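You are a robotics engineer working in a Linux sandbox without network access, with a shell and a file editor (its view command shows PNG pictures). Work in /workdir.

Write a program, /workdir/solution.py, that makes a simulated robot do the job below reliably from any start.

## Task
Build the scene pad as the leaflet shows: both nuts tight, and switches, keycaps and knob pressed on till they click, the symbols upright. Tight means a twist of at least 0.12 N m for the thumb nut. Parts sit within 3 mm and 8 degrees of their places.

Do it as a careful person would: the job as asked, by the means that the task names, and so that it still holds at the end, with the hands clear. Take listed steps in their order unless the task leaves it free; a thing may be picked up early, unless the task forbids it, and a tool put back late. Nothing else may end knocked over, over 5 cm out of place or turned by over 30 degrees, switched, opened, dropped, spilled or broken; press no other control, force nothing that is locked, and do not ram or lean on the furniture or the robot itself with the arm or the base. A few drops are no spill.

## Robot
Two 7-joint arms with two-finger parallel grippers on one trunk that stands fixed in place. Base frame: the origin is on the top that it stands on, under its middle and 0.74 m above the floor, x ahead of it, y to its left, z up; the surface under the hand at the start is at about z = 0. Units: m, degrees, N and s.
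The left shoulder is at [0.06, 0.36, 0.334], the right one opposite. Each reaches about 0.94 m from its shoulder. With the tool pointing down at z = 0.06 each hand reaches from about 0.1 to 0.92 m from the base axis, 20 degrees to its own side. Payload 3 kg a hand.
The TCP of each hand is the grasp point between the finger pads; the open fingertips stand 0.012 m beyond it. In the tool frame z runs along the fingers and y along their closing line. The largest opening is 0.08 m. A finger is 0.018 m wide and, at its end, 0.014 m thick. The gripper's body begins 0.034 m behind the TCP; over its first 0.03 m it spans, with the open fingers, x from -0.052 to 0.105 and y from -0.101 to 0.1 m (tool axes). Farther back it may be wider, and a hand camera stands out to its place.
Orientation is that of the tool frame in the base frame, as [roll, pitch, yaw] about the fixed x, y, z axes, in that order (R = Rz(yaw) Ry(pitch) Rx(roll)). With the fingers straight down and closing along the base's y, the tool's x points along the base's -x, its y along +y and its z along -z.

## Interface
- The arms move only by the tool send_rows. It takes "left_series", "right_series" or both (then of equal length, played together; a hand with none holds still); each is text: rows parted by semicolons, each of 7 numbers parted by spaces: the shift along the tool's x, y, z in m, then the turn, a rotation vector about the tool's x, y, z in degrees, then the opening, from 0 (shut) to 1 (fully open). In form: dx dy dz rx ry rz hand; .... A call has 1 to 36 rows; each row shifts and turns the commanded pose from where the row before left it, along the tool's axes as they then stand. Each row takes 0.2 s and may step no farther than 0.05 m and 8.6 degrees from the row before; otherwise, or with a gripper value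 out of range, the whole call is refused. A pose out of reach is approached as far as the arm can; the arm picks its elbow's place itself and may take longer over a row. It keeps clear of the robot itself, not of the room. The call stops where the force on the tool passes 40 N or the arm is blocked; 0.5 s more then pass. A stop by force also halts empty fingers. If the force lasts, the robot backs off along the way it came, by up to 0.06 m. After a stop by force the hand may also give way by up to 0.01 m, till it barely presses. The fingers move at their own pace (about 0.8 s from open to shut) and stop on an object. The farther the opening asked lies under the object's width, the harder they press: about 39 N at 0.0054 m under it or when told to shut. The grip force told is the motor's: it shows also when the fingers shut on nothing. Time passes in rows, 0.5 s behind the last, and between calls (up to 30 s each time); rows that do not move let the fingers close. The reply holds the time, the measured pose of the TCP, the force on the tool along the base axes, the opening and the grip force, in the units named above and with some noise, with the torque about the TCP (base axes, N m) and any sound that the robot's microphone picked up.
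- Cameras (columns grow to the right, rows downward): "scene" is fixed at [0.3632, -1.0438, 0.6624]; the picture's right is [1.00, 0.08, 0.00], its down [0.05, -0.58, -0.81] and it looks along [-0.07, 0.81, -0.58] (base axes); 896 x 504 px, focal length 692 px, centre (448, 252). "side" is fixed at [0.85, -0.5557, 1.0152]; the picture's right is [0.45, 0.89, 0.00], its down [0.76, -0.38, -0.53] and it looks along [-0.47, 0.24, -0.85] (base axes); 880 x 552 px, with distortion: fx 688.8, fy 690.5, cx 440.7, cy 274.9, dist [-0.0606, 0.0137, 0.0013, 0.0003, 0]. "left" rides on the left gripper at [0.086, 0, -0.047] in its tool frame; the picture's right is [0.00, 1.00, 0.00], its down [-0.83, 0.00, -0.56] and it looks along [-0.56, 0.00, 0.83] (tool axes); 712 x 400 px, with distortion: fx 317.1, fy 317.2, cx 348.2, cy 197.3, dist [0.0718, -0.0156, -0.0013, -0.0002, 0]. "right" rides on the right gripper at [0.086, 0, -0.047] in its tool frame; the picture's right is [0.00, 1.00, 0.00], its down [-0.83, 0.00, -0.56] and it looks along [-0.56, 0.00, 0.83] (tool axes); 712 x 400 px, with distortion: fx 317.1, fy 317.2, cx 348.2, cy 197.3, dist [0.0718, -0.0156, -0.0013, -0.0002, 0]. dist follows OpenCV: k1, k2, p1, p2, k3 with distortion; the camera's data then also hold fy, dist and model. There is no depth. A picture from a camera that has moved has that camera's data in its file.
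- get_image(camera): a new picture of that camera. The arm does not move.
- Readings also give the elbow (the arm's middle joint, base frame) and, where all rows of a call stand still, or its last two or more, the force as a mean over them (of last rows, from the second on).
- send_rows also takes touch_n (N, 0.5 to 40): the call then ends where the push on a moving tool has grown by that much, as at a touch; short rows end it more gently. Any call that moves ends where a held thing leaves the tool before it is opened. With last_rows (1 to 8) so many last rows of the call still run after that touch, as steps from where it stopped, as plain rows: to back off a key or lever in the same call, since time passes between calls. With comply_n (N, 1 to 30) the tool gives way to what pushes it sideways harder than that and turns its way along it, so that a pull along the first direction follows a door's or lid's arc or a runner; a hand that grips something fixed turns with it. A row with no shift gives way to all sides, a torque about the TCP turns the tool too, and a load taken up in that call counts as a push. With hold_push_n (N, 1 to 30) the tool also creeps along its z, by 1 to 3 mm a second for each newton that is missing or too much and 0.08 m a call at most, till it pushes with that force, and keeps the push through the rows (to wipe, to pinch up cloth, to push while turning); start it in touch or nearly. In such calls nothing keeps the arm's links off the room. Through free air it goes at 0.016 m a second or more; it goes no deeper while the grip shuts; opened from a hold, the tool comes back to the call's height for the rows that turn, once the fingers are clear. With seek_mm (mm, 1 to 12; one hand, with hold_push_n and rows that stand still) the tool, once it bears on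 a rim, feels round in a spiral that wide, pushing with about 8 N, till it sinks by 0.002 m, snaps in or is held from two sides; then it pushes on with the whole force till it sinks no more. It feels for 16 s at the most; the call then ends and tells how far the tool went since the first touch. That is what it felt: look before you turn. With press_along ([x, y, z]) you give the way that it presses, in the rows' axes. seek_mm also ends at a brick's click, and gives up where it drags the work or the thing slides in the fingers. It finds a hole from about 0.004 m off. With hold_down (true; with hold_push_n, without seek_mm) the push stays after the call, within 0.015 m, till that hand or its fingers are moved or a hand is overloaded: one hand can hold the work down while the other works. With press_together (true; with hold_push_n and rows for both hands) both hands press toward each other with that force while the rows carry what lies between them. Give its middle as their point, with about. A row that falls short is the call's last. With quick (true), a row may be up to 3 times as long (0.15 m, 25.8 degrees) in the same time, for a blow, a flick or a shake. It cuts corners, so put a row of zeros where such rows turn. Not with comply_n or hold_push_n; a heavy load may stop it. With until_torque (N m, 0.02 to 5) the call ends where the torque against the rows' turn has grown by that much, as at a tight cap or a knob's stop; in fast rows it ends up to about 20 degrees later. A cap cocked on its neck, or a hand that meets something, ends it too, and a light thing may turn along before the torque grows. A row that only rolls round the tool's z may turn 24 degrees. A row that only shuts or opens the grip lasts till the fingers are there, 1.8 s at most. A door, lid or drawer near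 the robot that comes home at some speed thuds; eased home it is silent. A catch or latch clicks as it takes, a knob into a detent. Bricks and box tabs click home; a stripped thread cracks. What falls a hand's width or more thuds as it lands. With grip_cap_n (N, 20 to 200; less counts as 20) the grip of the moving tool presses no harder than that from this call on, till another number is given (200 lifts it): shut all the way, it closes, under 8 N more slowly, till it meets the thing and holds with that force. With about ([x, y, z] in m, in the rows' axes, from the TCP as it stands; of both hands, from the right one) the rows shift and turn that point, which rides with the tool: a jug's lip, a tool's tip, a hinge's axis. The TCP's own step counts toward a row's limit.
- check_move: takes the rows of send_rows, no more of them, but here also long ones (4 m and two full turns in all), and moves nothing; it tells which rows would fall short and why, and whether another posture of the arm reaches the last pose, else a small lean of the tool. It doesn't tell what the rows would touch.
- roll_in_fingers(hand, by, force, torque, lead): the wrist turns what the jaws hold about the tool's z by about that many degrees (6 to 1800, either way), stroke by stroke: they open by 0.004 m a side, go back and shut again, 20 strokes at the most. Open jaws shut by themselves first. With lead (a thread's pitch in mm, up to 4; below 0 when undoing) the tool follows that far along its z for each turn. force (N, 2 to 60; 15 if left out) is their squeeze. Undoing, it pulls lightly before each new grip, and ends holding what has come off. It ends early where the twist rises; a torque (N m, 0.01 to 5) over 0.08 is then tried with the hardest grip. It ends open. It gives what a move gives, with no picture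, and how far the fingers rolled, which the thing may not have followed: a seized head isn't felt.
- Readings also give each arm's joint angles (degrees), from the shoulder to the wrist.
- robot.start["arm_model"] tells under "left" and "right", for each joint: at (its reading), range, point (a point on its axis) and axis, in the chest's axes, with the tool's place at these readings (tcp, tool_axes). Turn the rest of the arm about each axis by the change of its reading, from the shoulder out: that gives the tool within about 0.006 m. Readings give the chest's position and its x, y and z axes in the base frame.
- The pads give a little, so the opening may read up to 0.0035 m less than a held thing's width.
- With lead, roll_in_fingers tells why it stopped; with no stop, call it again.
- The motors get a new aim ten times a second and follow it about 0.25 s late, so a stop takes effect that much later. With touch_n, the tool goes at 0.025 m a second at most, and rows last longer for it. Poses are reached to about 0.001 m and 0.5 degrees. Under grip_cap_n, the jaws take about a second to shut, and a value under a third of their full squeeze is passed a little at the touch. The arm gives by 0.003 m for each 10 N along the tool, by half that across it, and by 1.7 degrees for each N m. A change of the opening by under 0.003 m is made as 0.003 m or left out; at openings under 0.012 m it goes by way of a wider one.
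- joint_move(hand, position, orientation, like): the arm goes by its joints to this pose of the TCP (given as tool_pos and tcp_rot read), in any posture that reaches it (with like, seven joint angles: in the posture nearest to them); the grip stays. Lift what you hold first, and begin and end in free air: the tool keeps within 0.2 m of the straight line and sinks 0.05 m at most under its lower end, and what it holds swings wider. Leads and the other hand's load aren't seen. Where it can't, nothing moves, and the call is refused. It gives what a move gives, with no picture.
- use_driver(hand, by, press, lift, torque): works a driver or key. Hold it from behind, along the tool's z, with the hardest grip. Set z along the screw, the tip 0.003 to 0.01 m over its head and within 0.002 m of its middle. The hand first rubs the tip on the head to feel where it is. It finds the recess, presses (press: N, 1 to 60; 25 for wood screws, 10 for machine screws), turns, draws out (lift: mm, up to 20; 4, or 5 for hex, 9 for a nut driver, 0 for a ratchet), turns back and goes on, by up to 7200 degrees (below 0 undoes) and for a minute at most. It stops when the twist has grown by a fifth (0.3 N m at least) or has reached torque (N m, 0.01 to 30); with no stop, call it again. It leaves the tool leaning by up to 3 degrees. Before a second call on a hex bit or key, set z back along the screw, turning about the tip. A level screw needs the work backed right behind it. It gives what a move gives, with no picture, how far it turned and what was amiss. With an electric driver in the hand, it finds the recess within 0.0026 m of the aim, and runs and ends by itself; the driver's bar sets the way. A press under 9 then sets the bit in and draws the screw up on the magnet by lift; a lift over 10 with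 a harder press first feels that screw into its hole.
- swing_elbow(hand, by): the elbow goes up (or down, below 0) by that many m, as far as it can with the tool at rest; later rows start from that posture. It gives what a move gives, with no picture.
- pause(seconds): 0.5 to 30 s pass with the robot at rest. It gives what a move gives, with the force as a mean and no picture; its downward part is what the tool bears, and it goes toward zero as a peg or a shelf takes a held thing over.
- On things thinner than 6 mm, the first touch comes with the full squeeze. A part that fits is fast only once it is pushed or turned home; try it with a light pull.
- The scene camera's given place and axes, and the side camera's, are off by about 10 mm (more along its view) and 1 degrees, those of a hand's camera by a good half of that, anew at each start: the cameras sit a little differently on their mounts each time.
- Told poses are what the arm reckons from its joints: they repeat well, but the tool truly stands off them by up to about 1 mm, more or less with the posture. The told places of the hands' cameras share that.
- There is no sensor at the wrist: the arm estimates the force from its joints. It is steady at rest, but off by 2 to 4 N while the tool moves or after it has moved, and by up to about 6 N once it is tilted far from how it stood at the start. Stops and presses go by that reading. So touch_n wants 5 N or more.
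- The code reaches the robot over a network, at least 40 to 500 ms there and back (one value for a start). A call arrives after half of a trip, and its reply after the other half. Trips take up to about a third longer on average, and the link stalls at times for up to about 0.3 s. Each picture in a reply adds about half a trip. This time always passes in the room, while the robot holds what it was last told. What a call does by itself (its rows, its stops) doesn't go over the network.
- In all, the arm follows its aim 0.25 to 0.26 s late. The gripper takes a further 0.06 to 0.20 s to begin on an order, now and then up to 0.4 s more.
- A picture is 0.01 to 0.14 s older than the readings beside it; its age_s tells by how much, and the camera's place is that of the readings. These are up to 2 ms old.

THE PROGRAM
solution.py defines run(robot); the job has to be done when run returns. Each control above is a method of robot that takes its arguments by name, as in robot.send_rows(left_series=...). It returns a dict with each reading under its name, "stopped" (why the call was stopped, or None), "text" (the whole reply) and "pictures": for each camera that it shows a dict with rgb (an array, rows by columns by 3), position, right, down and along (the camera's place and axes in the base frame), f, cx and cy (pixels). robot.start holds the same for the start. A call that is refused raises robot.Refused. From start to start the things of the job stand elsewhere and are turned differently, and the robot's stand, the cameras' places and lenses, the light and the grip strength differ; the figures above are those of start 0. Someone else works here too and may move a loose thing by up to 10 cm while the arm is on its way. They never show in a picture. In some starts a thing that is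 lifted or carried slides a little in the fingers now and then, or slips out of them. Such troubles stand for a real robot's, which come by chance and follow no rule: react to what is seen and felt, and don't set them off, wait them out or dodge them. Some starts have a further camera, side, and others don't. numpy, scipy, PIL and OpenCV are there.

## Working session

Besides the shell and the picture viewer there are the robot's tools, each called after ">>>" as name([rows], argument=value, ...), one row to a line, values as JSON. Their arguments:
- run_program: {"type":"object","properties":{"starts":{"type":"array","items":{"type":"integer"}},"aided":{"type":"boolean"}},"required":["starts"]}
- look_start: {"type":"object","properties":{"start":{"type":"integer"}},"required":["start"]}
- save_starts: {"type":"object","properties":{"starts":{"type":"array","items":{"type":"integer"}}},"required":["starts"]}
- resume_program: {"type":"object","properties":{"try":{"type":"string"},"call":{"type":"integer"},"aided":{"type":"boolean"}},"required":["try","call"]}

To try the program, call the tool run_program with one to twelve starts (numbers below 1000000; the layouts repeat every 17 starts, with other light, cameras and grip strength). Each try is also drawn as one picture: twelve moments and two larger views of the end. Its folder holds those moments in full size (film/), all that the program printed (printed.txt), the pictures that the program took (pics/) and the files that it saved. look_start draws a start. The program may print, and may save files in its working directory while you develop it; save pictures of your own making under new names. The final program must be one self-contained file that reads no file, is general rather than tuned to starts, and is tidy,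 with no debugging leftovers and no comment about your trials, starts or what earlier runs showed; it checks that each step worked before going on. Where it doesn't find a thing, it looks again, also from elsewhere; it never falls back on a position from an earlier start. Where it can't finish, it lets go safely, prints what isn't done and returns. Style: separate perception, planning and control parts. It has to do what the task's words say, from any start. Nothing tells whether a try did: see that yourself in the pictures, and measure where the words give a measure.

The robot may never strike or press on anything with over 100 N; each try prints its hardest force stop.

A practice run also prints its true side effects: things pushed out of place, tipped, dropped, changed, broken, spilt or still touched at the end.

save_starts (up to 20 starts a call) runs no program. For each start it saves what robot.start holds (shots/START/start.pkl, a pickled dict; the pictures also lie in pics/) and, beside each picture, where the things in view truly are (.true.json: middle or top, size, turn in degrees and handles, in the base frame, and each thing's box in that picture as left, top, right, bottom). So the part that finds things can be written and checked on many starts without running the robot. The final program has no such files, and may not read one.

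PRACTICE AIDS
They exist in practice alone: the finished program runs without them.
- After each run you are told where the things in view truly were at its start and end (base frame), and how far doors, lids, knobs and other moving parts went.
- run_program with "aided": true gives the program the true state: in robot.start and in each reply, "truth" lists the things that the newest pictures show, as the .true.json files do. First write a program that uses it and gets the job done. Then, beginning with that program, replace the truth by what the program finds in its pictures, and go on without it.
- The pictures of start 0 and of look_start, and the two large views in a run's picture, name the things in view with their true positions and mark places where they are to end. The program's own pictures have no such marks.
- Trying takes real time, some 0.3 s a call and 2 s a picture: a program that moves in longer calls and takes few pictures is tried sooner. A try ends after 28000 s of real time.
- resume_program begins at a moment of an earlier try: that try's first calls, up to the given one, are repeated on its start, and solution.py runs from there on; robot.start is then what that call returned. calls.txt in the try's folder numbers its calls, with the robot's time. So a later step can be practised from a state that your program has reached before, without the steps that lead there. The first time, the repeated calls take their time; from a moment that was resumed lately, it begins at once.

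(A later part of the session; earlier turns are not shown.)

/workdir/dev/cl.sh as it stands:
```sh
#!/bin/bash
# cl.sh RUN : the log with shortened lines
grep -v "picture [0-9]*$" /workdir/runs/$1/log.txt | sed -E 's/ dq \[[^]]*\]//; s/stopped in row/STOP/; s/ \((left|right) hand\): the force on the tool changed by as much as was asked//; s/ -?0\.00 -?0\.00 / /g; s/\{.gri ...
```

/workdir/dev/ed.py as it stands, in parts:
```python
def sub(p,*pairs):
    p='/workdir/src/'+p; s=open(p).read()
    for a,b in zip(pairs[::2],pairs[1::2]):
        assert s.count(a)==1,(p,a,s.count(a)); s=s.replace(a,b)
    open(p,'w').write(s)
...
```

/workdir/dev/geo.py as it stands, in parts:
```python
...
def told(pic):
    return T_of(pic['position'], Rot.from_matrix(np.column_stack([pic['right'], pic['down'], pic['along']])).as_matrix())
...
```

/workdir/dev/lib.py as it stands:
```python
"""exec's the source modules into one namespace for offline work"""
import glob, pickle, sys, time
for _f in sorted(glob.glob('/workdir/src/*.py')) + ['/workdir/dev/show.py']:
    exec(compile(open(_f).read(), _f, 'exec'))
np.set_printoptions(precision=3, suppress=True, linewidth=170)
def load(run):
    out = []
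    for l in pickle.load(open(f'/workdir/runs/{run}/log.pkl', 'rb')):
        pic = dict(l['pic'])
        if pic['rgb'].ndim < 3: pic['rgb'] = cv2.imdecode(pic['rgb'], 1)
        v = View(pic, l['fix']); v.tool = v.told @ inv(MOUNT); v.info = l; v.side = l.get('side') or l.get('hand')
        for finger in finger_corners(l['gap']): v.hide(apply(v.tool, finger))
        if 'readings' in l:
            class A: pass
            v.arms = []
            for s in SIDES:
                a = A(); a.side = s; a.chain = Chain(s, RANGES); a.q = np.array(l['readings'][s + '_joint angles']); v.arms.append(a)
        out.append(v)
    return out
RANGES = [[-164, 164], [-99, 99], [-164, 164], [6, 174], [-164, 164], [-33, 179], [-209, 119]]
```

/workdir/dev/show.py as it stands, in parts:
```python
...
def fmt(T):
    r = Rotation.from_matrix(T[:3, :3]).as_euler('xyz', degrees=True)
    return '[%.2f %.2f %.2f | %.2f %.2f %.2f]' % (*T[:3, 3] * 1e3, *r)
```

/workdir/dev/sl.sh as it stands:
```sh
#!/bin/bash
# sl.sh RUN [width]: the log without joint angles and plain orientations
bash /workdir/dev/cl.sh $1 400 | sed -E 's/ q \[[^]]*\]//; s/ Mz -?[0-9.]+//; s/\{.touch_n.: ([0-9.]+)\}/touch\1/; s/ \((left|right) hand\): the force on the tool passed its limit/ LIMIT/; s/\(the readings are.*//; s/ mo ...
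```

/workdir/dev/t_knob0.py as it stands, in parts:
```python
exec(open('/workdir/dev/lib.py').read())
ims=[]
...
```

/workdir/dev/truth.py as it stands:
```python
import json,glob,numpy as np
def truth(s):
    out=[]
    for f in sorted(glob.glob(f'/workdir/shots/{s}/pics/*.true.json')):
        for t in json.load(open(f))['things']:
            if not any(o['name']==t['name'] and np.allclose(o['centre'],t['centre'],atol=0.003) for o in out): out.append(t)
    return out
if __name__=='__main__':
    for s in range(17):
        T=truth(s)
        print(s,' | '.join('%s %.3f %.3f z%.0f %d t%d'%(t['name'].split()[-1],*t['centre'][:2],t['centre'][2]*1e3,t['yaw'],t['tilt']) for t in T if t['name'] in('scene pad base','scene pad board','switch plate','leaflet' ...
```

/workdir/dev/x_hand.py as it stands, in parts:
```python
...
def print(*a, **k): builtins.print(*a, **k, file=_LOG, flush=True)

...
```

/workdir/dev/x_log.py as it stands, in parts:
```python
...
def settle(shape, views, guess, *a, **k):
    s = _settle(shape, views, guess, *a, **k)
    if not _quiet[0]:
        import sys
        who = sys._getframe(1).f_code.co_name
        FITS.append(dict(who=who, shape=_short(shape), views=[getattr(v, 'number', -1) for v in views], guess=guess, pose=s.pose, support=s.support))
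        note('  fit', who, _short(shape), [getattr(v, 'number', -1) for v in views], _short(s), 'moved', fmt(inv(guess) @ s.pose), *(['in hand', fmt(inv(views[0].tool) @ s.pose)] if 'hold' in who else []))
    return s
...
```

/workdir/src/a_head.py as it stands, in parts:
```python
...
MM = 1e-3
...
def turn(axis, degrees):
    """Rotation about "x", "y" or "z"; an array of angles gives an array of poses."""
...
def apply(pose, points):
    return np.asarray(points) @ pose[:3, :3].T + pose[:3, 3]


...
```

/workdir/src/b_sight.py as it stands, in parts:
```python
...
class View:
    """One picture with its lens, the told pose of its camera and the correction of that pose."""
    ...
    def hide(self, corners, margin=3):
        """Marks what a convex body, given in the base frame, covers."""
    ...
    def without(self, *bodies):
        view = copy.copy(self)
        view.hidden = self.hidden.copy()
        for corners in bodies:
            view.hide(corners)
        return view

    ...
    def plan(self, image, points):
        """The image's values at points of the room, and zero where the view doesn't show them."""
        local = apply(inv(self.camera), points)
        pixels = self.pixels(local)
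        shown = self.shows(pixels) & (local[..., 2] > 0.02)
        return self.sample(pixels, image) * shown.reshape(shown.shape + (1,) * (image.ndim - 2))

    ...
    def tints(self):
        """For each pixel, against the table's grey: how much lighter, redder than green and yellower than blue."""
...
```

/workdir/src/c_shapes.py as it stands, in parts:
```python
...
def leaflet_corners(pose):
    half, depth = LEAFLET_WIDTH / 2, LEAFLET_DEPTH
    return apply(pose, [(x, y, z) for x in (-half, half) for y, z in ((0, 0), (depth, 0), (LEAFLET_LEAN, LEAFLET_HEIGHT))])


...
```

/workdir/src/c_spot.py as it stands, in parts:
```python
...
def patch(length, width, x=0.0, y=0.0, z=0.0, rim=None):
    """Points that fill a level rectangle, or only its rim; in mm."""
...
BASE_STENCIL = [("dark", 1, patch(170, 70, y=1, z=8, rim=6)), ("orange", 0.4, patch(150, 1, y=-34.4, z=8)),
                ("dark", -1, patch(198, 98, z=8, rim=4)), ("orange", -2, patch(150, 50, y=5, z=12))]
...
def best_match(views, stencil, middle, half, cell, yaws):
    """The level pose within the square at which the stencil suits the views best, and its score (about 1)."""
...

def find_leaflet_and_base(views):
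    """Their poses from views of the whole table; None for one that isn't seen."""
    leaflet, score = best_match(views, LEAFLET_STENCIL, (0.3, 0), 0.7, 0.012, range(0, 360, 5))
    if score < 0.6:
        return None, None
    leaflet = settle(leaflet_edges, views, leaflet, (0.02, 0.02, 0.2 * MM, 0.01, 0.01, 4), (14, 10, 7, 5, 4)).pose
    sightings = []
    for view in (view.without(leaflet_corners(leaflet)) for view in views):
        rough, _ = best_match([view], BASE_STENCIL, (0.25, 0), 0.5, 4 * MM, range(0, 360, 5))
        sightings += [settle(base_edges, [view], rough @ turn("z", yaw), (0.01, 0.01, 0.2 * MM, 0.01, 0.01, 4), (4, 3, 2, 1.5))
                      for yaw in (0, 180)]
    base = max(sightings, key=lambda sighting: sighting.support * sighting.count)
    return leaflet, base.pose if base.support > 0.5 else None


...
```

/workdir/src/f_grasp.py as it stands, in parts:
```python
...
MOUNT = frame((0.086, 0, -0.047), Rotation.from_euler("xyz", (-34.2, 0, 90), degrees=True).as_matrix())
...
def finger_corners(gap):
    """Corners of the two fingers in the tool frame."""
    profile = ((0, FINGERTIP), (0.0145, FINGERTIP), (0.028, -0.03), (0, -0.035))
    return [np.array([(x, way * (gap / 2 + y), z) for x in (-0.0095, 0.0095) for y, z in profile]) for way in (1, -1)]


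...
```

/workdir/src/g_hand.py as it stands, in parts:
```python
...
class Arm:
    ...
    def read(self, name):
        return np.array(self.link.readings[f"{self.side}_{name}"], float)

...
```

View /workdir/tmp/v.png

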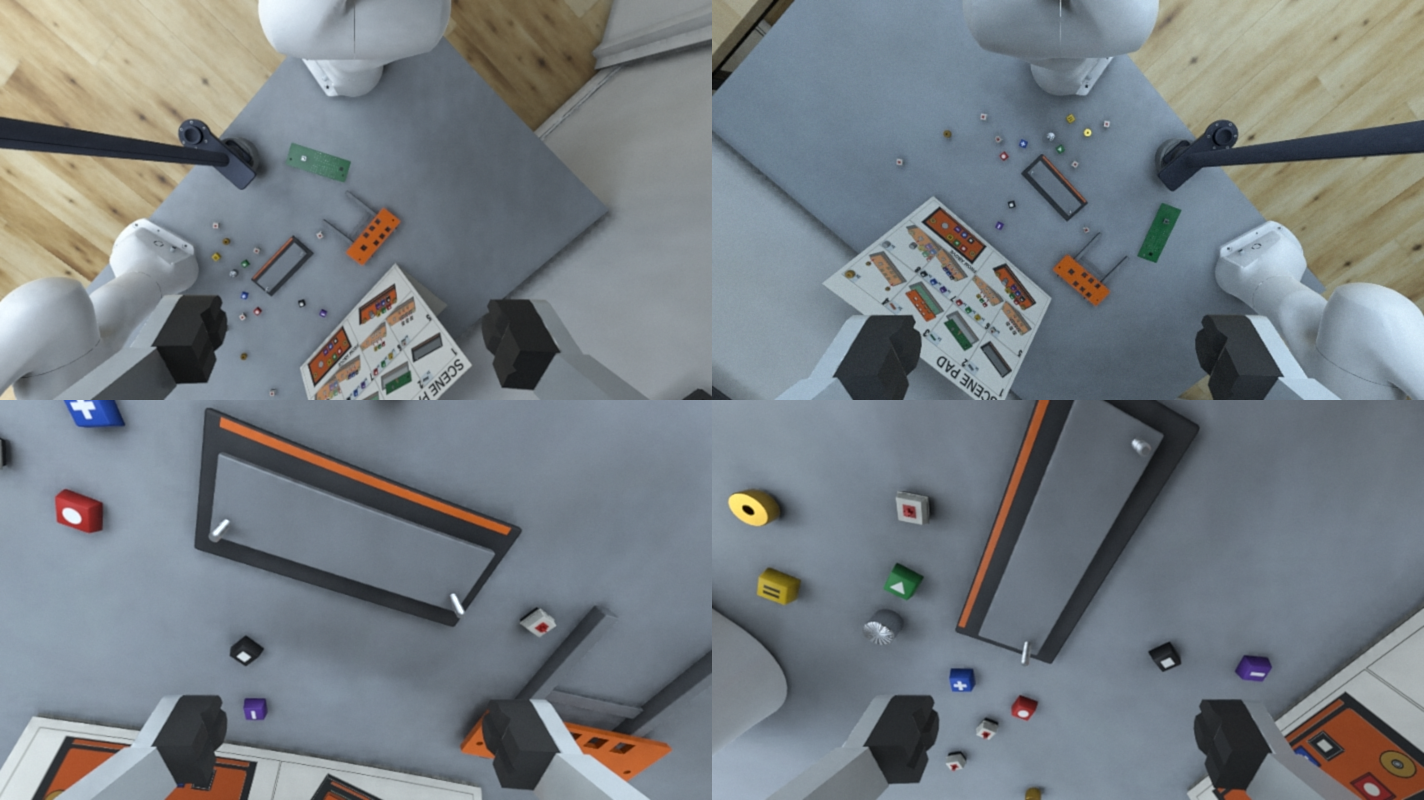

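```bash
cd /workdir; cat dev/ed.py; cat dev/show.py; cat > tmp/a.py <<'E'
exec(open('/workdir/dev/lib.py').read())
import os
stripe = patch(150, 5, y=-34.4, z=8.7)
for run in sorted(os.listdir('runs')):
    if int(run[:3]) < 20 or not os.path.exists(f'runs/{run}/log.pkl'): continue
    try:
        L = pickle.load(open(f'/workdir/runs/{run}/log.pkl', 'rb'))[:2]
    except Exception as e: print(run, e); continue
    vs=[]
    for l in L:
        pic = dict(l['pic'])
        if pic['rgb'].ndim < 3: pic['rgb'] = cv2.imdecode(pic['rgb'], 1)
        v = View(pic); v.tool = v.told @ inv(MOUNT)
        for finger in finger_corners(l['gap']): v.hide(apply(v.tool, finger))
        vs.append(v)
    if len(vs)<2 or vs[0].told[2,3] < 0.6: continue
    leaf, base = find_leaflet_and_base(vs)
    if base is None: print(run, 'none'); continue
    print(run, fmt(leaf), fmt(base), [np.round([view.plan(view.tints[..., 1], apply(pose, stripe)[None]).mean() for view in vs],2) for pose in (base, base@turn('z',180))], flush=True)
E
python tmp/a.py
```

```text
def sub(p,*pairs):
    p='/workdir/src/'+p; s=open(p).read()
    for a,b in zip(pairs[::2],pairs[1::2]):
        assert s.count(a)==1,(p,a,s.count(a)); s=s.replace(a,b)
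    open(p,'w').write(s)
def between(p,a,b,new):
    p='/workdir/src/'+p; s=open(p).read(); assert s.count(a)==1,(p,a,s.count(a)); i=s.index(a); j=s.index(b,i+1) if b else len(s)
    open(p,'w').write(s[:i]+new+s[j:])


def overlay(v, pose, shape, scale=4, pad=15, box=None):
    T = inv(v.camera) @ pose
    e = moved(T, shape(place_of(inv(T))))
    shown, uv, n = in_picture(v, e)
    h, w = v.rgb.shape[:2]
    if not len(uv): return v.rgb.astype(np.uint8)
    a = np.clip(uv.min(0) - pad, 0, [w - 2, h - 2]).astype(int); b = np.clip(uv.max(0) + pad, 2, [w, h]).astype(int)
    if box: a, b = np.array(box[:2]), np.array(box[2:])
    im = cv2.resize(v.rgb[a[1]:b[1], a[0]:b[0]], None, fx=scale, fy=scale, interpolation=cv2.INTER_CUBIC).clip(0, 255).astype(np.uint8)
    off, g = trace(v, uv, n, e.hue[shown], 1.5)
    for p, o, s in zip((uv - a + 0.5) * scale - 0.5, off, g):
        cv2.circle(im, tuple(np.round(p).astype(int)), 1, (0, 255, 255) if s > FAINT and abs(o) < 0.6 else (255, 0, 255), -1)
    return im


def contact_sheet(ims, name, cols=4):
    h = max(i.shape[0] for i in ims); w = max(i.shape[1] for i in ims)
    W = np.zeros((h * ((len(ims) + cols - 1) // cols), w * cols, 3), np.uint8)
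    for j, i in enumerate(ims): W[j // cols * h:j // cols * h + i.shape[0], j % cols * w:j % cols * w + i.shape[1]] = i
    cv2.imwrite(name, W[..., ::-1])


def rectified(v, T, x0, x1, y0, y1, res, step):
    X, Y = np.meshgrid(np.arange(x0, x1, res), np.arange(y1, y0, -res))
    im = v.sample(v.project(apply(T, np.stack([X, Y, 0 * X], -1)))).astype(np.uint8)
    if step:
        o = im.copy()
        for x in np.arange(np.ceil(x0 / step) * step, x1, step):
            u = int(round((x - x0) / res)); cv2.line(o, (u, 0), (u, im.shape[0]), (0, 255, 255), 1); cv2.putText(im, '%d' % round(x * 1e3), (u + 1, 10), 0, 0.33, (255, 255, 0))
        for y in np.arange(np.ceil(y0 / step) * step, y1, step):
            u = int(round((y1 - y) / res)); cv2.line(o, (0, u), (im.shape[1], u), (0, 255, 255), 1); cv2.putText(im, '%d' % round(y * 1e3), (1, u - 1), 0, 0.33, (255, 255, 0))
        im = cv2.addWeighted(im, 0.75, o, 0.25, 0)
    return im


def fmt(T):
    r = Rotation.from_matrix(T[:3, :3]).as_euler('xyz', degrees=True)
    return '[%.2f %.2f %.2f | %.2f %.2f %.2f]' % (*T[:3, 3] * 1e3, *r)
022_start10 none
022_start2 [496.45 -47.62 -0.28 | -0.00 0.00 -101.95] [263.42 -154.55 0.01 | -0.00 -0.00 -89.95] [array([0.  , 0.42], dtype=float32), array([0.  , 0.01], dtype=float32)]
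022_start3 [460.92 -141.63 0.06 | -0.00 0.00 -87.84] [223.10 -102.77 0.00 | -0.00 -0.00 -89.58] [array([0.  , 0.28], dtype=float32), array([0.  , 0.01], dtype=float32)]
022_start4 [485.38 -318.48 -0.11 | 0.00 -0.00 -89.10] [267.14 -245.40 -0.01 | 0.00 0.00 -89.60] [array([0.  , 0.43], dtype=float32), array([0.  , 0.01], dtype=float32)]
022_start5 [506.04 -164.58 0.12 | -0.00 0.00 -92.33] [261.67 -133.85 -0.01 | -0.00 -0.00 -89.68] [array([0.  , 0.43], dtype=float32), array([ 0.  , -0.01], dtype=float32)]
022_start6 [516.51 -350.72 0.02 | -0.00 0.00 -83.75] [278.33 -263.24 0.00 | -0.00 -0.00 -90.16] [array([0.  , 0.39], dtype=float32), array([ 0., -0.], dtype=float32)]
022_start7 [495.19 -141.48 -0.08 | 0.00 -0.00 -90.15] [277.28 -154.74 0.00 | -0.00 0.00 90.06] [array([ 0.  , -0.03], dtype=float32), array([0.  , 0.42], dtype=float32)]
022_start9 none
023_start0 [484.33 -31.40 -0.28 | -0.00 0.00 -37.42] [292.68 -194.34 -0.02 | 0.00 0.00 -45.71] [array([0.06, 0.38], dtype=float32), array([ 0.01, -0.  ], dtype=float32)]
023_start1 [524.08 116.59 -0.52 | 0.00 0.00 -142.66] [292.30 196.10 -0.02 | 0.00 -0.00 -134.64] [array([0.36, 0.  ], dtype=float32), array([0.  , 0.01], dtype=float32)]
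023_start10 [452.37 43.96 -0.11 | -0.00 -0.00 -82.61] [211.10 -1.25 0.01 | 0.00 0.00 -90.06] [array([0.37, 0.07], dtype=float32), array([0.01, 0.01], dtype=float32)]
023_start11 [484.71 -59.64 0.21 | 0.00 0.00 -30.12] [295.03 -199.02 -0.02 | 0.00 0.00 -44.48] [array([0.22, 0.35], dtype=float32), array([0., 0.], dtype=float32)]
023_start12 [445.61 -67.42 0.14 | 0.00 -0.00 -94.28] [228.68 -5.83 -0.01 | -0.00 -0.00 -89.93] [array([0.38, 0.36], dtype=float32), array([ 0.01, -0.  ], dtype=float32)]
023_start13 [514.39 -351.65 0.02 | -0.00 -0.00 -81.97] [278.44 -244.64 0.02 | 0.00 -0.00 -89.37] [array([0.23, 0.39], dtype=float32), array([-0.  ,  0.01], dtype=float32)]
023_start15 [512.99 107.01 -0.06 | -0.00 0.00 -119.25] [295.05 196.09 0.01 | 0.00 -0.00 44.42] [array([0., 0.], dtype=float32), array([0.41, 0.01], dtype=float32)]
023_start2 [512.71 -56.08 0.05 | -0.00 0.00 -102.01] [277.44 -131.41 0.02 | 0.00 0.00 -90.02] [array([0.35, 0.32], dtype=float32), array([0.01, 0.01], dtype=float32)]
023_start4 [507.46 -337.66 -0.02 | -0.00 -0.00 -84.75] [278.73 -258.51 0.02 | -0.00 -0.00 -89.56] [array([0.15, 0.4 ], dtype=float32), array([0.01, 0.01], dtype=float32)]
023_start6 [519.15 -335.85 -0.06 | -0.00 0.00 -79.82] [265.57 -256.04 -0.01 | -0.00 -0.00 -90.43] [array([0.38, 0.  ], dtype=float32), array([0.  , 0.01], dtype=float32)]
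023_start8 [529.38 110.23 -0.08 | 0.00 -0.00 -133.08] [303.77 190.53 0.02 | -0.00 0.00 -134.85] [array([0.4 , 0.32], dtype=float32), array([0.01, 0.02], dtype=float32)]
023_start9 [472.79 -33.88 -0.11 | -0.00 0.00 -83.08] [214.29 11.96 -0.00 | -0.00 0.00 -90.41] [array([ 0.38, -0.01], dtype=float32), array([ 0.01, -0.  ], dtype=float32)]
024_start0 [484.58 -31.10 -0.20 | -0.00 -0.00 -37.26] [292.34 -194.62 -0.00 | 0.00 0.00 -45.88] [array([0.04, 0.38], dtype=float32), array([0.01, 0.  ], dtype=float32)]
025_start0 [484.58 -31.10 -0.20 | -0.00 -0.00 -37.26] [292.34 -194.62 -0.00 | 0.00 0.00 -45.88] [array([0.04, 0.38], dtype=float32), array([0.01, 0.  ], dtype=float32)]
025_start3 [464.62 -136.00 0.01 | -0.00 -0.00 -88.37] [226.60 -97.25 0.00 | -0.00 0.00 -89.80] [array([0.38, 0.4 ], dtype=float32), array([-0.01,  0.  ], dtype=float32)]
025_start8 [529.85 110.42 -0.09 | 0.00 -0.00 -133.12] [304.87 191.46 0.04 | -0.00 0.00 -134.84] [array([0.4 , 0.33], dtype=float32), array([0.  , 0.02], dtype=float32)]
025_start9 [472.91 -33.77 -0.08 | -0.00 0.00 -83.12] [214.25 11.83 -0.00 | -0.00 0.00 -90.41] [array([ 0.38, -0.01], dtype=float32), array([ 0.01, -0.  ], dtype=float32)]
026_start0 [484.79 -31.23 -0.31 | -0.00 -0.00 -37.37] [292.65 -194.61 -0.02 | 0.00 0.00 -45.76] [array([0.04, 0.38], dtype=float32), array([ 0.01, -0.  ], dtype=float32)]
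026_start9 [472.81 -33.90 -0.10 | -0.00 0.00 -83.07] [214.36 11.96 -0.00 | 0.00 -0.00 -90.35] [array([ 0.38, -0.01], dtype=float32), array([ 0., -0.], dtype=float32)]
027_start0 [484.58 -31.10 -0.20 | -0.00 -0.00 -37.26] [292.34 -194.63 -0.00 | 0.00 0.00 -45.88] [array([0.04, 0.38], dtype=float32), array([0.01, 0.  ], dtype=float32)]
027_start9 [472.99 -33.82 -0.08 | -0.00 0.00 -83.12] [234.51 -3.01 -0.00 | 0.00 -0.00 89.62] [array([-0.01,  0.  ], dtype=float32), array([-0. ,  0.4], dtype=float32)]
028_start0 [484.33 -31.40 -0.28 | -0.00 0.00 -37.42] [292.68 -194.34 -0.02 | 0.00 0.00 -45.71] [array([0.06, 0.38], dtype=float32), array([ 0.01, -0.  ], dtype=float32)]
028_start2 [512.94 -56.01 0.08 | -0.00 0.00 -102.04] [277.35 -131.23 0.01 | 0.00 0.00 -90.08] [array([0.35, 0.31], dtype=float32), array([0.01, 0.01], dtype=float32)]
028_start4 [507.41 -337.74 -0.04 | -0.00 -0.00 -84.76] [278.77 -260.49 0.02 | -0.00 -0.00 -89.58] [array([0.15, 0.39], dtype=float32), array([ 0.01, -0.  ], dtype=float32)]
028_start8 [529.65 110.19 -0.03 | 0.00 0.00 -133.14] [304.21 190.45 0.02 | -0.00 0.00 -134.87] [array([0.4 , 0.34], dtype=float32), array([0.01, 0.02], dtype=float32)]
029_start0 [484.50 -31.31 -0.27 | -0.00 -0.00 -37.32] [292.13 -194.77 0.01 | 0.00 -0.00 -45.72] [array([0.04, 0.37], dtype=float32), array([ 0.01, -0.01], dtype=float32)]
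029_start2 [512.94 -56.05 0.08 | -0.00 0.00 -102.03] [277.35 -131.23 0.01 | 0.00 0.00 -90.08] [array([0.35, 0.31], dtype=float32), array([0.01, 0.01], dtype=float32)]
029_start4 [507.40 -337.88 -0.03 | -0.00 -0.00 -84.69] [278.83 -258.56 0.02 | -0.00 -0.00 -89.57] [array([0.16, 0.4 ], dtype=float32), array([0.01, 0.01], dtype=float32)]
029_start8 [529.42 110.10 -0.04 | 0.00 -0.00 -133.11] [304.86 191.20 0.03 | -0.00 0.00 -134.88] [array([0.41, 0.33], dtype=float32), array([0.01, 0.01], dtype=float32)]
031_start0 [484.33 -31.33 -0.26 | -0.00 -0.00 -37.40] [292.71 -194.62 -0.00 | 0.00 0.00 -45.64] [array([0.05, 0.38], dtype=float32), array([ 0.01, -0.  ], dtype=float32)]
031_start2 [513.04 -55.91 0.09 | -0.00 0.00 -102.07] [277.36 -131.27 0.01 | 0.00 0.00 -90.06] [array([0.35, 0.31], dtype=float32), array([0.01, 0.01], dtype=float32)]
031_start4 [507.52 -337.90 -0.02 | -0.00 -0.00 -84.71] [278.87 -260.55 0.02 | -0.00 -0.00 -89.56] [array([0.15, 0.4 ], dtype=float32), array([0.  , 0.01], dtype=float32)]
031_start8 [529.38 110.24 -0.08 | 0.00 -0.00 -133.08] [303.77 190.53 0.02 | -0.00 0.00 -134.85] [array([0.4 , 0.32], dtype=float32), array([0.01, 0.02], dtype=float32)]
032_start0 [484.51 -31.31 -0.26 | -0.00 -0.00 -37.32] [292.14 -194.76 0.01 | 0.00 -0.00 -45.72] [array([0.04, 0.37], dtype=float32), array([ 0.01, -0.01], dtype=float32)]
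032_start16 [515.96 -320.53 0.11 | -0.00 -0.00 -85.87] [265.18 -260.95 -0.02 | -0.00 -0.00 -90.31] [array([0.  , 0.39], dtype=float32), array([0.01, 0.  ], dtype=float32)]
032_start4 [507.44 -337.74 -0.02 | -0.00 -0.00 -84.78] [278.81 -260.64 0.02 | -0.00 -0.00 -89.49] [array([0.15, 0.4 ], dtype=float32), array([0.01, 0.01], dtype=float32)]
032_start7 [517.55 -136.60 0.15 | 0.00 -0.00 -86.78] [282.14 -147.66 0.00 | -0.00 0.00 89.80] [array([ 0.  , -0.02], dtype=float32), array([0.34, 0.4 ], dtype=float32)]
```

```bash
cd /workdir; grep -h ENTERED runs/032_*/log.txt; for s in 0 4 16; do echo == $s; cat runs/032_start$s/printed.txt; done; bash dev/sl.sh 032_start16 | grep -n -A45 "> mount (record cap)" | head -70
```

```text
  ENTERED board left 21 over 1.05 table -0.01 seat-held in tool [-0.26  0.3   0.78] pad z 0.26
  ENTERED plate left 29 over 0.54 table -0.01 seat-held in tool [ 0.77 -0.41  0.03] pad z 0.49
  ENTERED record switch left 36 over 2.31 table 0.08 seat-held in tool [0.53 0.11 1.87] pad z 0.46
  ENTERED minus switch left 44 over 2.21 table -0.07 seat-held in tool [0.56 0.26 1.74] pad z 0.46
  ENTERED record cap left 56 over 1.30 table 0.46 seat-held in tool [ 1.48 -0.3   1.02] pad z 0.68
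  ENTERED minus cap left 73 over 1.35 table 0.77 seat-held in tool [0.82 0.05 1.29] pad z 0.85
  ENTERED knob left 86 over 1.94 table 0.06 seat-held in tool [0.99 0.21 0.88] pad z 1.08
  ENTERED board left 21 over -0.28 table 1.05 seat-held in tool [-0.09 -0.21  0.54] pad z 0.23
  ENTERED plate left 28 over -0.36 table 1.05 seat-held in tool [-0.63 -0.74  1.19] pad z -0.50
  ENTERED record switch left 35 over 1.48 table 0.54 seat-held in tool [0.57 0.03 1.64] pad z 0.41
  ENTERED minus switch left 42 over 1.39 table 0.65 seat-held in tool [-0.04  0.15  1.84] pad z 0.19
  ENTERED minus cap left 62 over 1.52 table 0.15 seat-held in tool [ 0.85 -0.19  0.91] pad z 0.72
  ENTERED knob left 90 over 1.28 table 0.88 seat-held in tool [ 1.28 -0.28  1.25] pad z 0.95
  ENTERED board left 21 over 0.36 table 0.74 seat-held in tool [0.07 0.5  0.43] pad z 0.67
  ENTERED plate left 28 over 0.27 table 0.74 seat-held in tool [ 0.34 -0.12  0.36] pad z 0.65
  ENTERED record switch left 35 over 1.75 table 0.78 seat-held in tool [ 0.54 -0.17  1.26] pad z 1.29
  ENTERED minus switch left 47 over 1.44 table 0.62 seat-held in tool [0.5  0.09 1.3 ] pad z 0.76
  ENTERED record cap left 61 over 1.66 table 0.60 seat-held in tool [1.6  0.04 0.95] pad z 1.29
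  ENTERED minus cap left 73 over 1.79 table 0.50 seat-held in tool [ 1.55 -0.38  0.81] pad z 1.41
  ENTERED knob left 107 over 1.95 table 0.46 seat-held in tool [ 0.72 -0.14  1.05] pad z 1.49
== 0
Setback: the minus isn't where it was.
Not done: left nut, right nut, play switch, pause switch, stop switch, plus switch, play cap, pause cap, stop cap, plus cap.
== 4
Setback: the knob isn't where it was.
Not done: left nut, right nut, play switch, pause switch, stop switch, plus switch, play cap, pause cap, stop cap, plus cap.
== 16
Setback: the left hand was stopped on its way.
Setback: the left hand was stopped on its way.
Setback: the left hand was stopped on its way.
Setback: the knob isn't where it was.
Setback: the knob isn't where it was.
Not done: left nut, right nut, play switch, pause switch, stop switch, plus switch, record cap, play cap, pause cap, stop cap, plus cap.
297:> mount (record cap) 
298-> find (record) 
299-> examine (record [147.76 -264.88 0.00 | 0.00]) 
300-< outlook (left [ 71.913 31.497 7.569 117.281 18.222 24.946 -73. ]) 0.1s
301- #199 305.2 l 4 rows [257.8 -256.6 84.4] [179.7 -0.1 90.1] F [1.4 0.1 1.0] gap 0.0 
302- #200 307.2 l joint [165.4 -247.9 82.7] [179.9 13.8 44.8] F [0.0 -1.5 0.5] gap 0.0 
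303- discover record 43 [143.53 -265.97 0.32 | 39.79] 1.00/72 from [147.28 -262.47 0.00 | 0.00]
304-< examine [143.53 -265.97 0.32 | 39.79] 0.2s
305-< find [143.53 -265.97 0.32 | 39.79] 0.2s
306-< to_seat () 0.0s
307-< aside () 0.0s
308-< aside () 0.0s
309-< aside () 0.0s
310-< aside () 0.0s
311-< aside (Plan(81 l [4.86 1.96 15.74 | 180.00 25.00 22.00]) Plan(87 l [4.86 1.96 15.74 | 180.00 25.00 22.00])) 0.0s
312-< out_of_corner (Plan(97 l [4.86 1.96 15.74 | 180.00 25.00 22.00]) Plan(103 l [4.86 1.96 15.74 | 180.00 25.00 22.00])) 0.1s
313-> take (record [143.53 -265.97 0.32 | 39.79] Plan(97 l [4.86 1.96 15.74 | 180.00 25.00 22.00])) 
314- #202 308.8 l 3 rows [168.0 -243.7 103.6] [180.0 13.8 44.9] F [0.3 -2.7 -0.2] gap 0.0 
315- #203 310.5 l joint [168.5 -219.5 119.2] [-179.9 25.0 61.8] F [-1.5 -2.1 1.3] gap 0.0 
316- #204 311.7 l 1 rows grip [168.9 -219.5 119.1] [-179.9 25.0 61.8] F [-1.8 -1.9 1.4] gap 30.0 
317- fit <genexpr> cap_edges record [44] [143.27 -266.84 -0.47 | -0.01 0.00 40.77] 1.00/72 moved [-0.12 0.27 -0.47 | -0.01 0.00 0.98]
318- fit <genexpr> cap_edges record [44] [143.29 -266.79 -0.43 | -0.01 0.00 41.04] 1.00/72 moved [-0.03 0.29 -0.43 | -0.01 0.00 -6.75]
319- fit <genexpr> cap_edges record [44] [143.27 -266.82 -0.46 | -0.01 0.00 40.43] 1.00/72 moved [-0.67 -0.59 -0.46 | -0.01 0.00 8.64]
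320- fit locate symbol_edges record [44] [143.40 -266.58 -0.37 | -0.01 0.01 40.77] 1.00/16 moved [0.27 0.11 0.10 | -0.00]
321- #206 313.8 l 6 rows [148.2 -256.8 42.4] [-179.8 24.8 62.8] F [-0.6 0.4 1.9] gap 30.0 left hand out of reach approached as far as the arm can: row 5 (row 5: the arm would
322-! SETBACK in take the left hand was stopped on its way
323-> recover () 
324- #207 315.9 l 7 rows [165.0 -225.3 119.1] [-180.0 24.9 62.8] F [-0.6 -2.4 1.2] gap 30.0 
325:> mount (record cap) 
326-> left_in_seat (record cap) 
327-< outlook (left [ 71.454 29.903 -3.585 112.866 2.948 37.316 -69. ]) 0.1s
328- #208 318.0 l joint [291.3 -209.7 104.3] [-179.9 0.0 45.2] F [0.8 -3.0 1.1] gap 30.0 
329- fit track_pad built_edges [45] [274.83 -250.67 0.44 | -0.12 -0.08 -90.43] 0.90/213 moved [-0.16 0.25 0.13 | -0.12 -0.08 -0.31]
330- fit <genexpr> symbol_edges record [45] [294.66 -210.34 27.35 | -3.01 2.61 -90.53] 0.31/16 moved [1.56 1.97 -0.09 | -2.89 2.69 -0.10]
331- fit <genexpr> symbol_edges record [45] [292.88 -208.88 29.73 | -0.41 -0.87 -90.39] 0.19/16 moved [0.11 0.18 0.28 | -0.29 -0.79 0.04]
332- fit <genexpr> symbol_edges record [45] [293.30 -208.65 29.90 | -1.20 -0.22 -90.41] 0.25/16 moved [-0.12 0.60 -1.54 | -1.08 -0.14 0.01]
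333- fit <genexpr> symbol_edges record [45] [294.66 -210.34 27.35 | -3.01 2.61 -90.53] 0.31/16 moved [1.56 1.97 -0.09 | -2.89 2.69 -0.10]
334- fit <genexpr> symbol_edges record [45] [292.88 -208.88 29.73 | -0.41 -0.87 -90.39] 0.19/16 moved [0.11 0.18 0.28 | -0.29 -0.79 0.04]
335- fit <genexpr> symbol_edges record [45] [293.30 -208.65 29.90 | -1.20 -0.22 -90.41] 0.25/16 moved [-0.12 0.60 -1.54 | -1.08 -0.14 0.01]
336-> find (record) 
337-> examine (record [145.45 -261.94 0.00 | 0.00]) 
338-< outlook (left [ 77.691 30.929 2.155 117.632 24.312 25.568 -77. ]) 0.1s
339- #210 319.8 l joint [162.1 -244.7 81.4] [180.0 13.8 44.9] F [-0.4 -2.2 1.8] gap 30.0 
340- discover record 46 [143.28 -266.06 -0.00 | 39.93] 1.00/72 from [148.13 -261.12 0.00 | 0.00]
341-< examine [143.28 -266.06 -0.00 | 39.93] 0.2s
342-< find [143.28 -266.06 -0.00 | 39.93] 0.2s
343-< to_seat () 0.0s
344-< aside () 0.0s
345-< aside () 0.0s
346-< aside () 0.0s
347-< aside () 0.0s
348-< aside (Plan(81 l [4.86 1.96 15.74 | 180.00 25.00 22.00]) Plan(87 l [4.86 1.96 15.74 | 180.00 25.00 22.00])) 0.0s
349-< out_of_corner (Plan(97 l [4.86 1.96 15.74 | 180.00 25.00 22.00]) Plan(103 l [4.86 1.96 15.74 | 180.00 25.00 22.00])) 0.1s
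350-> take (record [143.28 -266.06 -0.00 | 39.93] Plan(103 l [4.86 1.96 15.74 | 180.00 25.00 22.00])) 
351- #212 321.5 l 3 rows [166.0 -240.5 103.6] [180.0 13.9 44.9] F [0.2 -0.5 1.3] gap 30.0 
352- #213 323.1 l joint [168.5 -218.9 119.2] [179.9 25.1 61.9] F [-0.3 -2.4 1.8] gap 30.0 
353- #214 323.9 l 1 rows grip [168.3 -219.0 118.7] [179.9 25.0 61.8] F [-0.4 -2.5 1.7] gap 30.0 
354- fit <genexpr> cap_edges record [47] [143.11 -266.92 -0.54 | 40.35] 0.99/72 moved [-0.69 -0.55 -0.54 | 0.42]
355- fit <genexpr> cap_edges record [47] [143.11 -266.92 -0.54 | -0.01 0.00 40.68] 0.99/72 moved [-0.01 0.22 -0.54 | -0.01 0.00 -7.25]
356- fit <genexpr> cap_edges record [47] [143.09 -266.94 -0.55 | 39.99] 0.99/72 moved [-0.63 -0.65 -0.55 | 8.07]
357- fit locate symbol_edges record [47] [143.25 -266.61 -0.46 | -0.01 0.01 40.35] 1.00/16 moved [0.31 0.14 0.08 | -0.00]
358- #216 325.9 l 6 rows [148.0 -256.7 42.8] [-179.9 24.8 62.3] F [-0.3 -1.1 -0.1] gap 30.0 left hand out of reach approached as far as the arm can: row 5 (row 5: the arm wou
359-! SETBACK in take the left hand was stopped on its way
360-> recover () 
361- #217 327.9 l 7 rows [164.5 -225.9 118.2] [180.0 24.8 62.3] F [-0.7 -2.5 1.2] gap 30.0 
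362:> mount (record cap) 
363-> left_in_seat (record cap) 
364-< outlook (left [ 69.515 29.696 -1.652 113.147 1.355 37.175 -113.) 0.1s
365- #218 330.2 l joint [291.4 -208.9 104.5] [-179.9 0.2 0.0] F [-2.2 -0.3 1.1] gap 30.0 
366- fit track_pad built_edges [48] [275.23 -250.07 1.12 | -0.09 0.13 -90.41] 0.94/224 moved [-0.60 0.39 0.68 | -0.09 0.13 0.02]
```

```bash
cd /workdir; grep -h "out of reach" runs/032_start16/log.txt | cut -c1-500; cat dev/t_probe.py | head -60; cat dev/t_reach.py; cat dev/t_plan.py
```

```text
   #206 313.8 l 6 rows  [148.2, -256.8, 42.4] [-179.8, 24.8, 62.8] q [71, 38, 14, 118, 49, 8, -84]  F [-0.6, 0.4, 1.9] Mz -0.01 gap 30.0 left hand out of reach, approached as far as the arm can: row 5 (row 5: the arm would meet the robot's body; short by 0.011 m and 0.0 degrees)
   #216 325.9 l 6 rows  [148.0, -256.7, 42.8] [-179.9, 24.8, 62.3] q [78, 37, 7, 116, 58, 12, -91]  F [-0.3, -1.1, -0.1] Mz 0.07 gap 30.0 left hand out of reach, approached as far as the arm can: row 5 (row 5: the arm would meet the robot's body; short by 0.011 m and 0.0 degrees)
   #226 338.2 l 6 rows  [149.1, -257.1, 41.6] [180.0, 25.0, 62.5] q [70, 38, 15, 118, 48, 8, -84]  F [0.0, -1.7, 0.9] Mz -0.11 gap 30.0 left hand out of reach, approached as far as the arm can: row 5 (row 5: the arm would meet the robot's body; short by 0.01 m and 0.0 degrees)
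exec(open('/workdir/dev/lib.py').read())
P=[p for s in (0,3,8,9) for p in pickle.load(open(f'/workdir/runs/025_start{s}/probe.pkl','rb'))]
print(len(P),sum(p['ok'] is None for p in P),sum(p['ok'] is False for p in P))
C={s:Chain(s,RANGES) for s in SIDES}
for p in P:
    if p['ok'] is False:
        T=C[p['side']].tool(p['q']); print(p['side'][0],'back' if p.get('back') else '',p['a'].round().astype(int),p['q'].round().astype(int),(T[:3,3]*1e3).round().astype(int),'tilt %.0f'%np.degrees(np.arcsin(T[2,0])))
d=np.array([np.abs(p['got']-p['q']).max() for p in P if p['ok']]); print('posture error',np.percentile(d,[50,90,97,100]))
print('----')
names=['l1','l2','l3','l4','fore','wrist','hand']
def feats(side,q):
    c=C[side]; o=C['left' if side=='right' else 'right']; B=c.balls(q)[0]; O=o.balls(PERCH)[0]
    G={n:B[FIRST_BALL[k]:FIRST_BALL[k+1]] for k,n in enumerate(names)}
    H={'foot':c.foot,**G,'mast':MAST_BALLS,'ofoot':o.foot,**{'o'+n:O[FIRST_BALL[k]:FIRST_BALL[k+1]] for k,n in enumerate(names)}}
    out={}
    for a in ('fore','wrist','hand','l3','l4'):
        for b in H:
            if b in names and names.index(b)>names.index(a)-2: continue
            out[a+'-'+b]=ball_gaps(G[a][None],H[b])[0]*1e3
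    out['slack']=c.slack(q); out['q4']=174-q[3]
    return out
ok=[feats(p['side'],p['got']) for p in P if p['ok']]
bad=[(p,feats(p['side'],p['q'])) for p in P if p['ok'] is False and not p.get('back')]
for k in ok[0]:
    a=np.array([f[k] for f in ok]); b=np.array([f[k] for p,f in bad])
    if min(a.min(),b.min())<60: print(k,'ok lowest',np.sort(a)[[0,2,5,10,20,40]].round(),' bad',np.sort(b)[[0,2,5,10,20]].round())
pickle.dump((ok,bad),open('/workdir/tmp/pf.pkl','wb'))
exec(open('/workdir/dev/lib.py').read())
exec(open('/workdir/dev/truth.py').read().split('if __name__')[0])
R=pickle.load(open('/workdir/dev/rooms.pkl','rb'))
class A:
    def __init__(s,side,q): s.side=side; s.chain=Chain(side,RANGES); s.q=np.array(q,float)
def room_of(s):
    st=pickle.load(open(f'/workdir/shots/{s}/start.pkl','rb'))
    arms=[A(x,st[x+'_joint angles']) for x in SIDES]; room=Room(arms)
    for a in arms: a.q=PERCH.copy()
    L,B=R[{3:2,7:2,5:4,14:2,16:0}.get(s,s)]
    room.furnish(L,B[:3,1]); return room,arms,B
if __name__=='__main__':
  for s in range(17):
    room,arms,B=room_of(s); out=[]
    for t in truth(s):
        if t['size'][0]>0.03: continue
        P=level(*t['centre'][:2],0,t['yaw'])
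        if min(norm(P[:2,3]-c) for c in ((0.06,.36),(0.06,-.36)))>0.26 and norm(P[:2,3])>0.2: continue
        def n(tilt,yaws,side=0):
            c=0
            for y in yaws:
                G=P@level(0,0,0.004,y)@DOWN@turn('y',tilt)@turn('x',side)@shift(z=-FINGERTIP)
                c+=any(np.isfinite(room.posture(a,[raised(G,0.06),G])[1]) for a in arms)
            return c
        k=n(0,range(0,360,90))
        if k<2: out.append('%s(%d,%d) up %d/4'%(t['name'].split()[0],*P[:2,3]*1e3,k)+(' any %d/12'%n(0,range(15,360,30))+' tilts %s'%[n(tl,range(15,360,30)) for tl in (-40,-25,-12,12,25,40)] if k==0 else ''))
    print(s,'; '.join(out),flush=True)
exec(open('/workdir/dev/t_reach.py').read().split("if __name__=='__main__':\n  for")[0])
def kind_of(name):
    w=name.split()
    return {'thumb':NUT,'key':SWITCH,'volume':KNOB}.get(w[0]) or CAPS.get(w[0])
for s in map(int,sys.argv[1:]):
    room,arms,B=room_of(s); L=R[{3:2,7:2,5:4,14:2,16:0}.get(s,s)][0]
    bench=Bench(L,B); pl=Planner(room,bench); bench.sheets={}
    T=[t for t in truth(s) if t['size'][0]<0.03]
    bench.blobs=[Blob(np.array([*t['centre'][:2],0]),kind_of(t['name']).name,0.2) for t in T]
    out=[]; t0=time.time(); side={'left':0,'right':0}
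    order={k.kind.name:i for i,k in reversed(list(enumerate(SEATS)))}
    for t in sorted(T,key=lambda t:(order[kind_of(t['name']).name],norm(np.array(t['centre'][:2])-B[:2,3]))):
        k=kind_of(t['name']); P=level(*t['centre'][:2],0,t['yaw']); seat=SEATS[order[k.name]]
        plans=pl.to_seat(arms,P,seat)
        if not plans or plans[0].cost>EASY:
            p2=pl.out_of_corner(arms,k,P)
            g=p2[0].grip if p2 else None
            out.append('%s(%d,%d) %s->%s'%(k.name,*P[:2,3]*1e3,'%.0f'%plans[0].cost if plans else '-', '%.0f %s t%.0f k%.0f o%.0f'%(p2[0].cost,p2[0].arm.side[0],np.degrees(np.arcsin(g[2,0])),wrap(yaw_of(g),90),1e3*norm(tips_of(g)[:2])) if p2 else 'NONE'))
        else: side[plans[0].arm.side]+=1
        bench.taken(k,P)
    print(s,len(T),side,'; '.join(out),'%.0fs'%(time.time()-t0),flush=True)
```

```bash
cd /workdir; cat > tmp/a.py <<'E'
exec(open('/workdir/dev/lib.py').read())
vs = load('032_start16')
ims=[vs[i].rgb.astype(np.uint8) for i in (0,1,43,44)]
im=np.vstack([np.hstack(ims[:2]),np.hstack(ims[2:])])
cv2.imwrite('tmp/v.png', im[...,::-1])
E
python tmp/a.py
```

```text
(no output)
```

View /workdir/tmp/v.png

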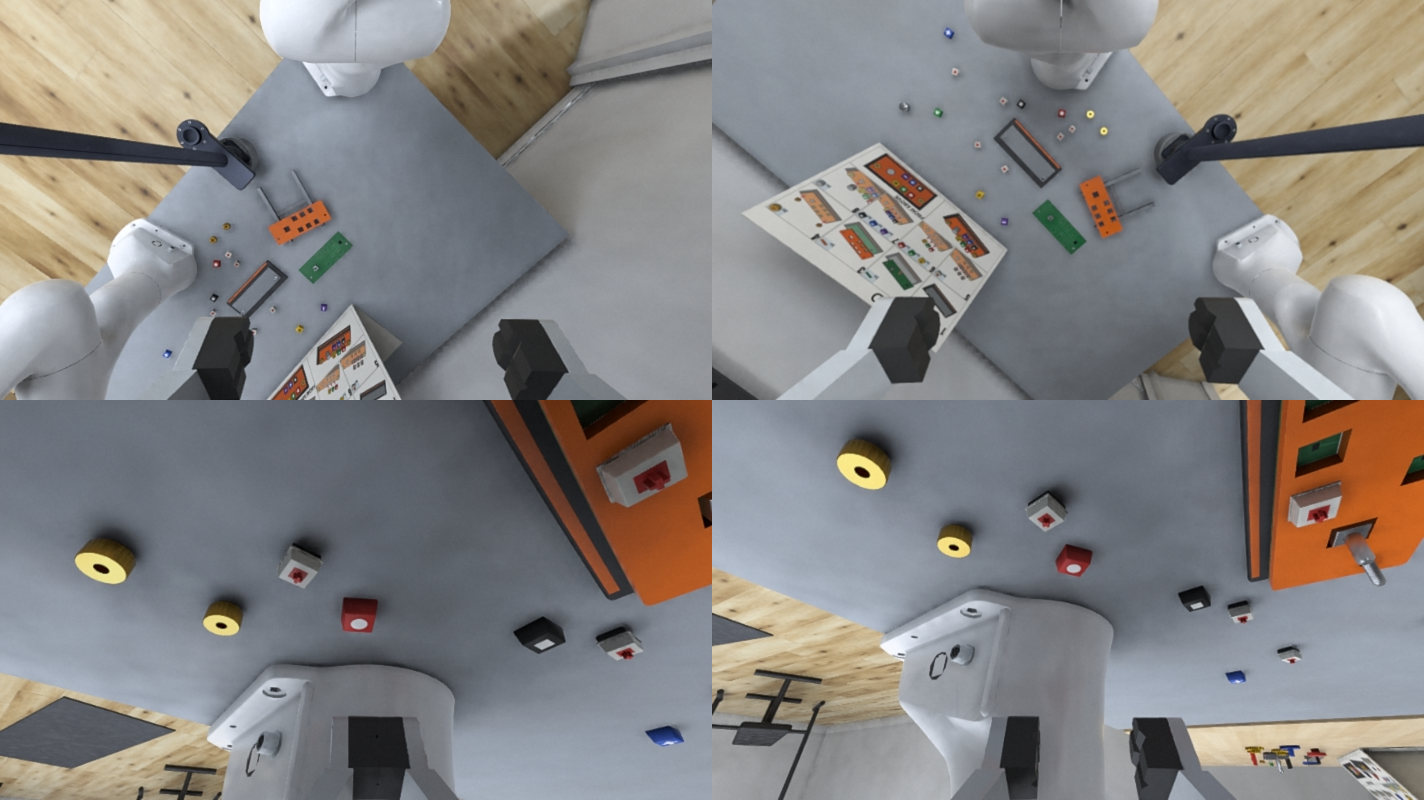

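```bash
cd /workdir; cat > tmp/e.py <<'E'
exec(open('/workdir/dev/ed.py').read())
sub('c_spot.py', '''    sightings = []
    for view in (view.without(leaflet_corners(leaflet)) for view in views):
        rough, _ = best_match([view], BASE_STENCIL, (0.25, 0), 0.5, 4 * MM, range(0, 360, 5))
        sightings += [settle(base_edges, [view], rough @ turn("z", yaw), (0.01, 0.01, 0.2 * MM, 0.01, 0.01, 4), (4, 3, 2, 1.5))
                      for yaw in (0, 180)]
    base = max(sightings, key=lambda sighting: sighting.support * sighting.count)
    return leaflet, base.pose if base.support > 0.5 else None
''', '''    views, sightings = [view.without(leaflet_corners(leaflet)) for view in views], []
    for view in views:
        rough, _ = best_match([view], BASE_STENCIL, (0.25, 0), 0.5, 4 * MM, range(0, 360, 5))
        sightings += [settle(base_edges, [view], rough @ turn("z", yaw), (0.01, 0.01, 0.2 * MM, 0.01, 0.01, 4), (4, 3, 2, 1.5))
                      for yaw in (0, 180)]
    base = max(sightings, key=lambda sighting: sighting.support * sighting.count)
    front = max((base.pose, base.pose @ turn("z", 180)), key=partial(stripe_redness, views))
    return leaflet, front if base.support > 0.5 and stripe_redness(views, front) > 0.15 else None
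''', '''def find_leaflet_and_base(views):''', '''def stripe_redness(views, base):
    stripe = apply(base, patch(150, 5, y=-34.4, z=8.7))[None]
    return max(view.plan(view.tints[..., 1], stripe).mean() for view in views)


def find_leaflet_and_base(views):''')
E
python tmp/e.py; grep -l check_move dev/*.py; cat dev/y3.py | head -80; ls runs | head -80 | tr '\n' ' '
```

```text
dev/y3.py

_full = _run
def _run(robot):
    if abs(robot.start['left_tool_pos'][0] - 0.6324) < 0.002: return _full(robot)
    job = Job(robot); job.get_bearings(); room = job.room; room.clutter = None; out = []
    c = np.array((0.06, -0.36))
    for side in SIDES:
      for b in (90, 60, 25, 0, -35, -70):
        arm = [a for a in job.arms if a.side == side][0]
        u = np.array([np.cos(np.radians(b)), np.sin(np.radians(b))])
        def at(r, t, d=0, roll=0):
            T = level(*(c + r * u), 0, b + (0 if t > 0 else 180) + d) @ turn('x', roll) @ turn('y', t) @ TIPS_TO_TOOL
            return raised(T, 0.0007 - lowest_tip(T) + 0.014 * abs(np.sin(np.radians(roll))))
        T = at(0.14, -25); q, cost = room.posture(arm, [hovering(None, T), T])
        if q is None: note('none', side, b); continue
        try: job.go(arm, q)
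        except Setback as e: note('  SETBACK', side, b, e); continue
        arm.grip(0.027); res = []
        for t, d, roll, r0 in ((-25, 0, 0, .135), (-25, 12, 0, .135), (-25, -12, 0, .135), (-25, 25, 0, .135), (-25, -25, 0, .135), (-19, 0, 0, .15), (-12, 0, 0, .16), (0, 0, 0, .17), (-25, 25, 12, .135), (-25, 25, -12, .135), (-25, -25, 12, .135), (-25, -25, -12, .135)):
            way = [arm.aim, hovering(None, at(r0 + 0.02, t, d, roll))] + [at(r0 - 0.001 * k, t, d, roll) for k in range(34)]
            rows = "; ".join(" ".join(f"{v:.6f}" for v in (*untwist(inv(p) @ n), arm.opening / FULL_OPENING)) for p, n in zip(way, way[1:]))
            text = robot.check_move(**{side + '_series': rows})['text']
            import re
            m = re.search(r'\(row (\d+): ([^;]*)', text)
            r = r0 - 0.001 * (int(m[1]) - 3) if m else r0 - 0.033
            res.append('t%d d%d r%d: %.0f%s' % (t, d, roll, r * 1e3, (m[2][-4:] if m and 'body' not in m[2] else '') if m else '<'))
            out.append(dict(side=side, b=b, t=t, d=d, roll=roll, r=r, tool=at(r, t, d, roll), q=arm.q, why=m and m[2], row=m and int(m[1])))
        note('LIM', side, b, np.round(arm.q), ' | '.join(res))
    pickle.dump(out, open('probe.pkl', 'wb'))
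002_start9 003_start4 004_start4 005_start9 006_start9 007_start0 008_start0 009_start0 010_start0 011_start0 012_start0 013_start0 014_start0 015_start0 016_start0 017_start0 018_start0 019_start0 020_start0 021_start0 022_start0 022_start1 022_start10 022_start11 022_start2 022_start3 022_start4 022_start5 022_start6 022_start7 022_start8 022_start9 023_start0 023_start1 023_start10 023_start11 023_start12 023_start13 023_start15 023_start2 023_start4 023_start6 023_start8 023_start9 024_start0 025_start0 025_start3 025_start8 025_start9 026_start0 026_start9 027_start0 027_start9 028_start0 028_start2 028_start4 028_start8 029_start0 029_start2 029_start4 029_start8 030_start4 031_start0 031_start2 031_start4 031_start8 032_start0 032_start16 032_start4 032_start7 
```

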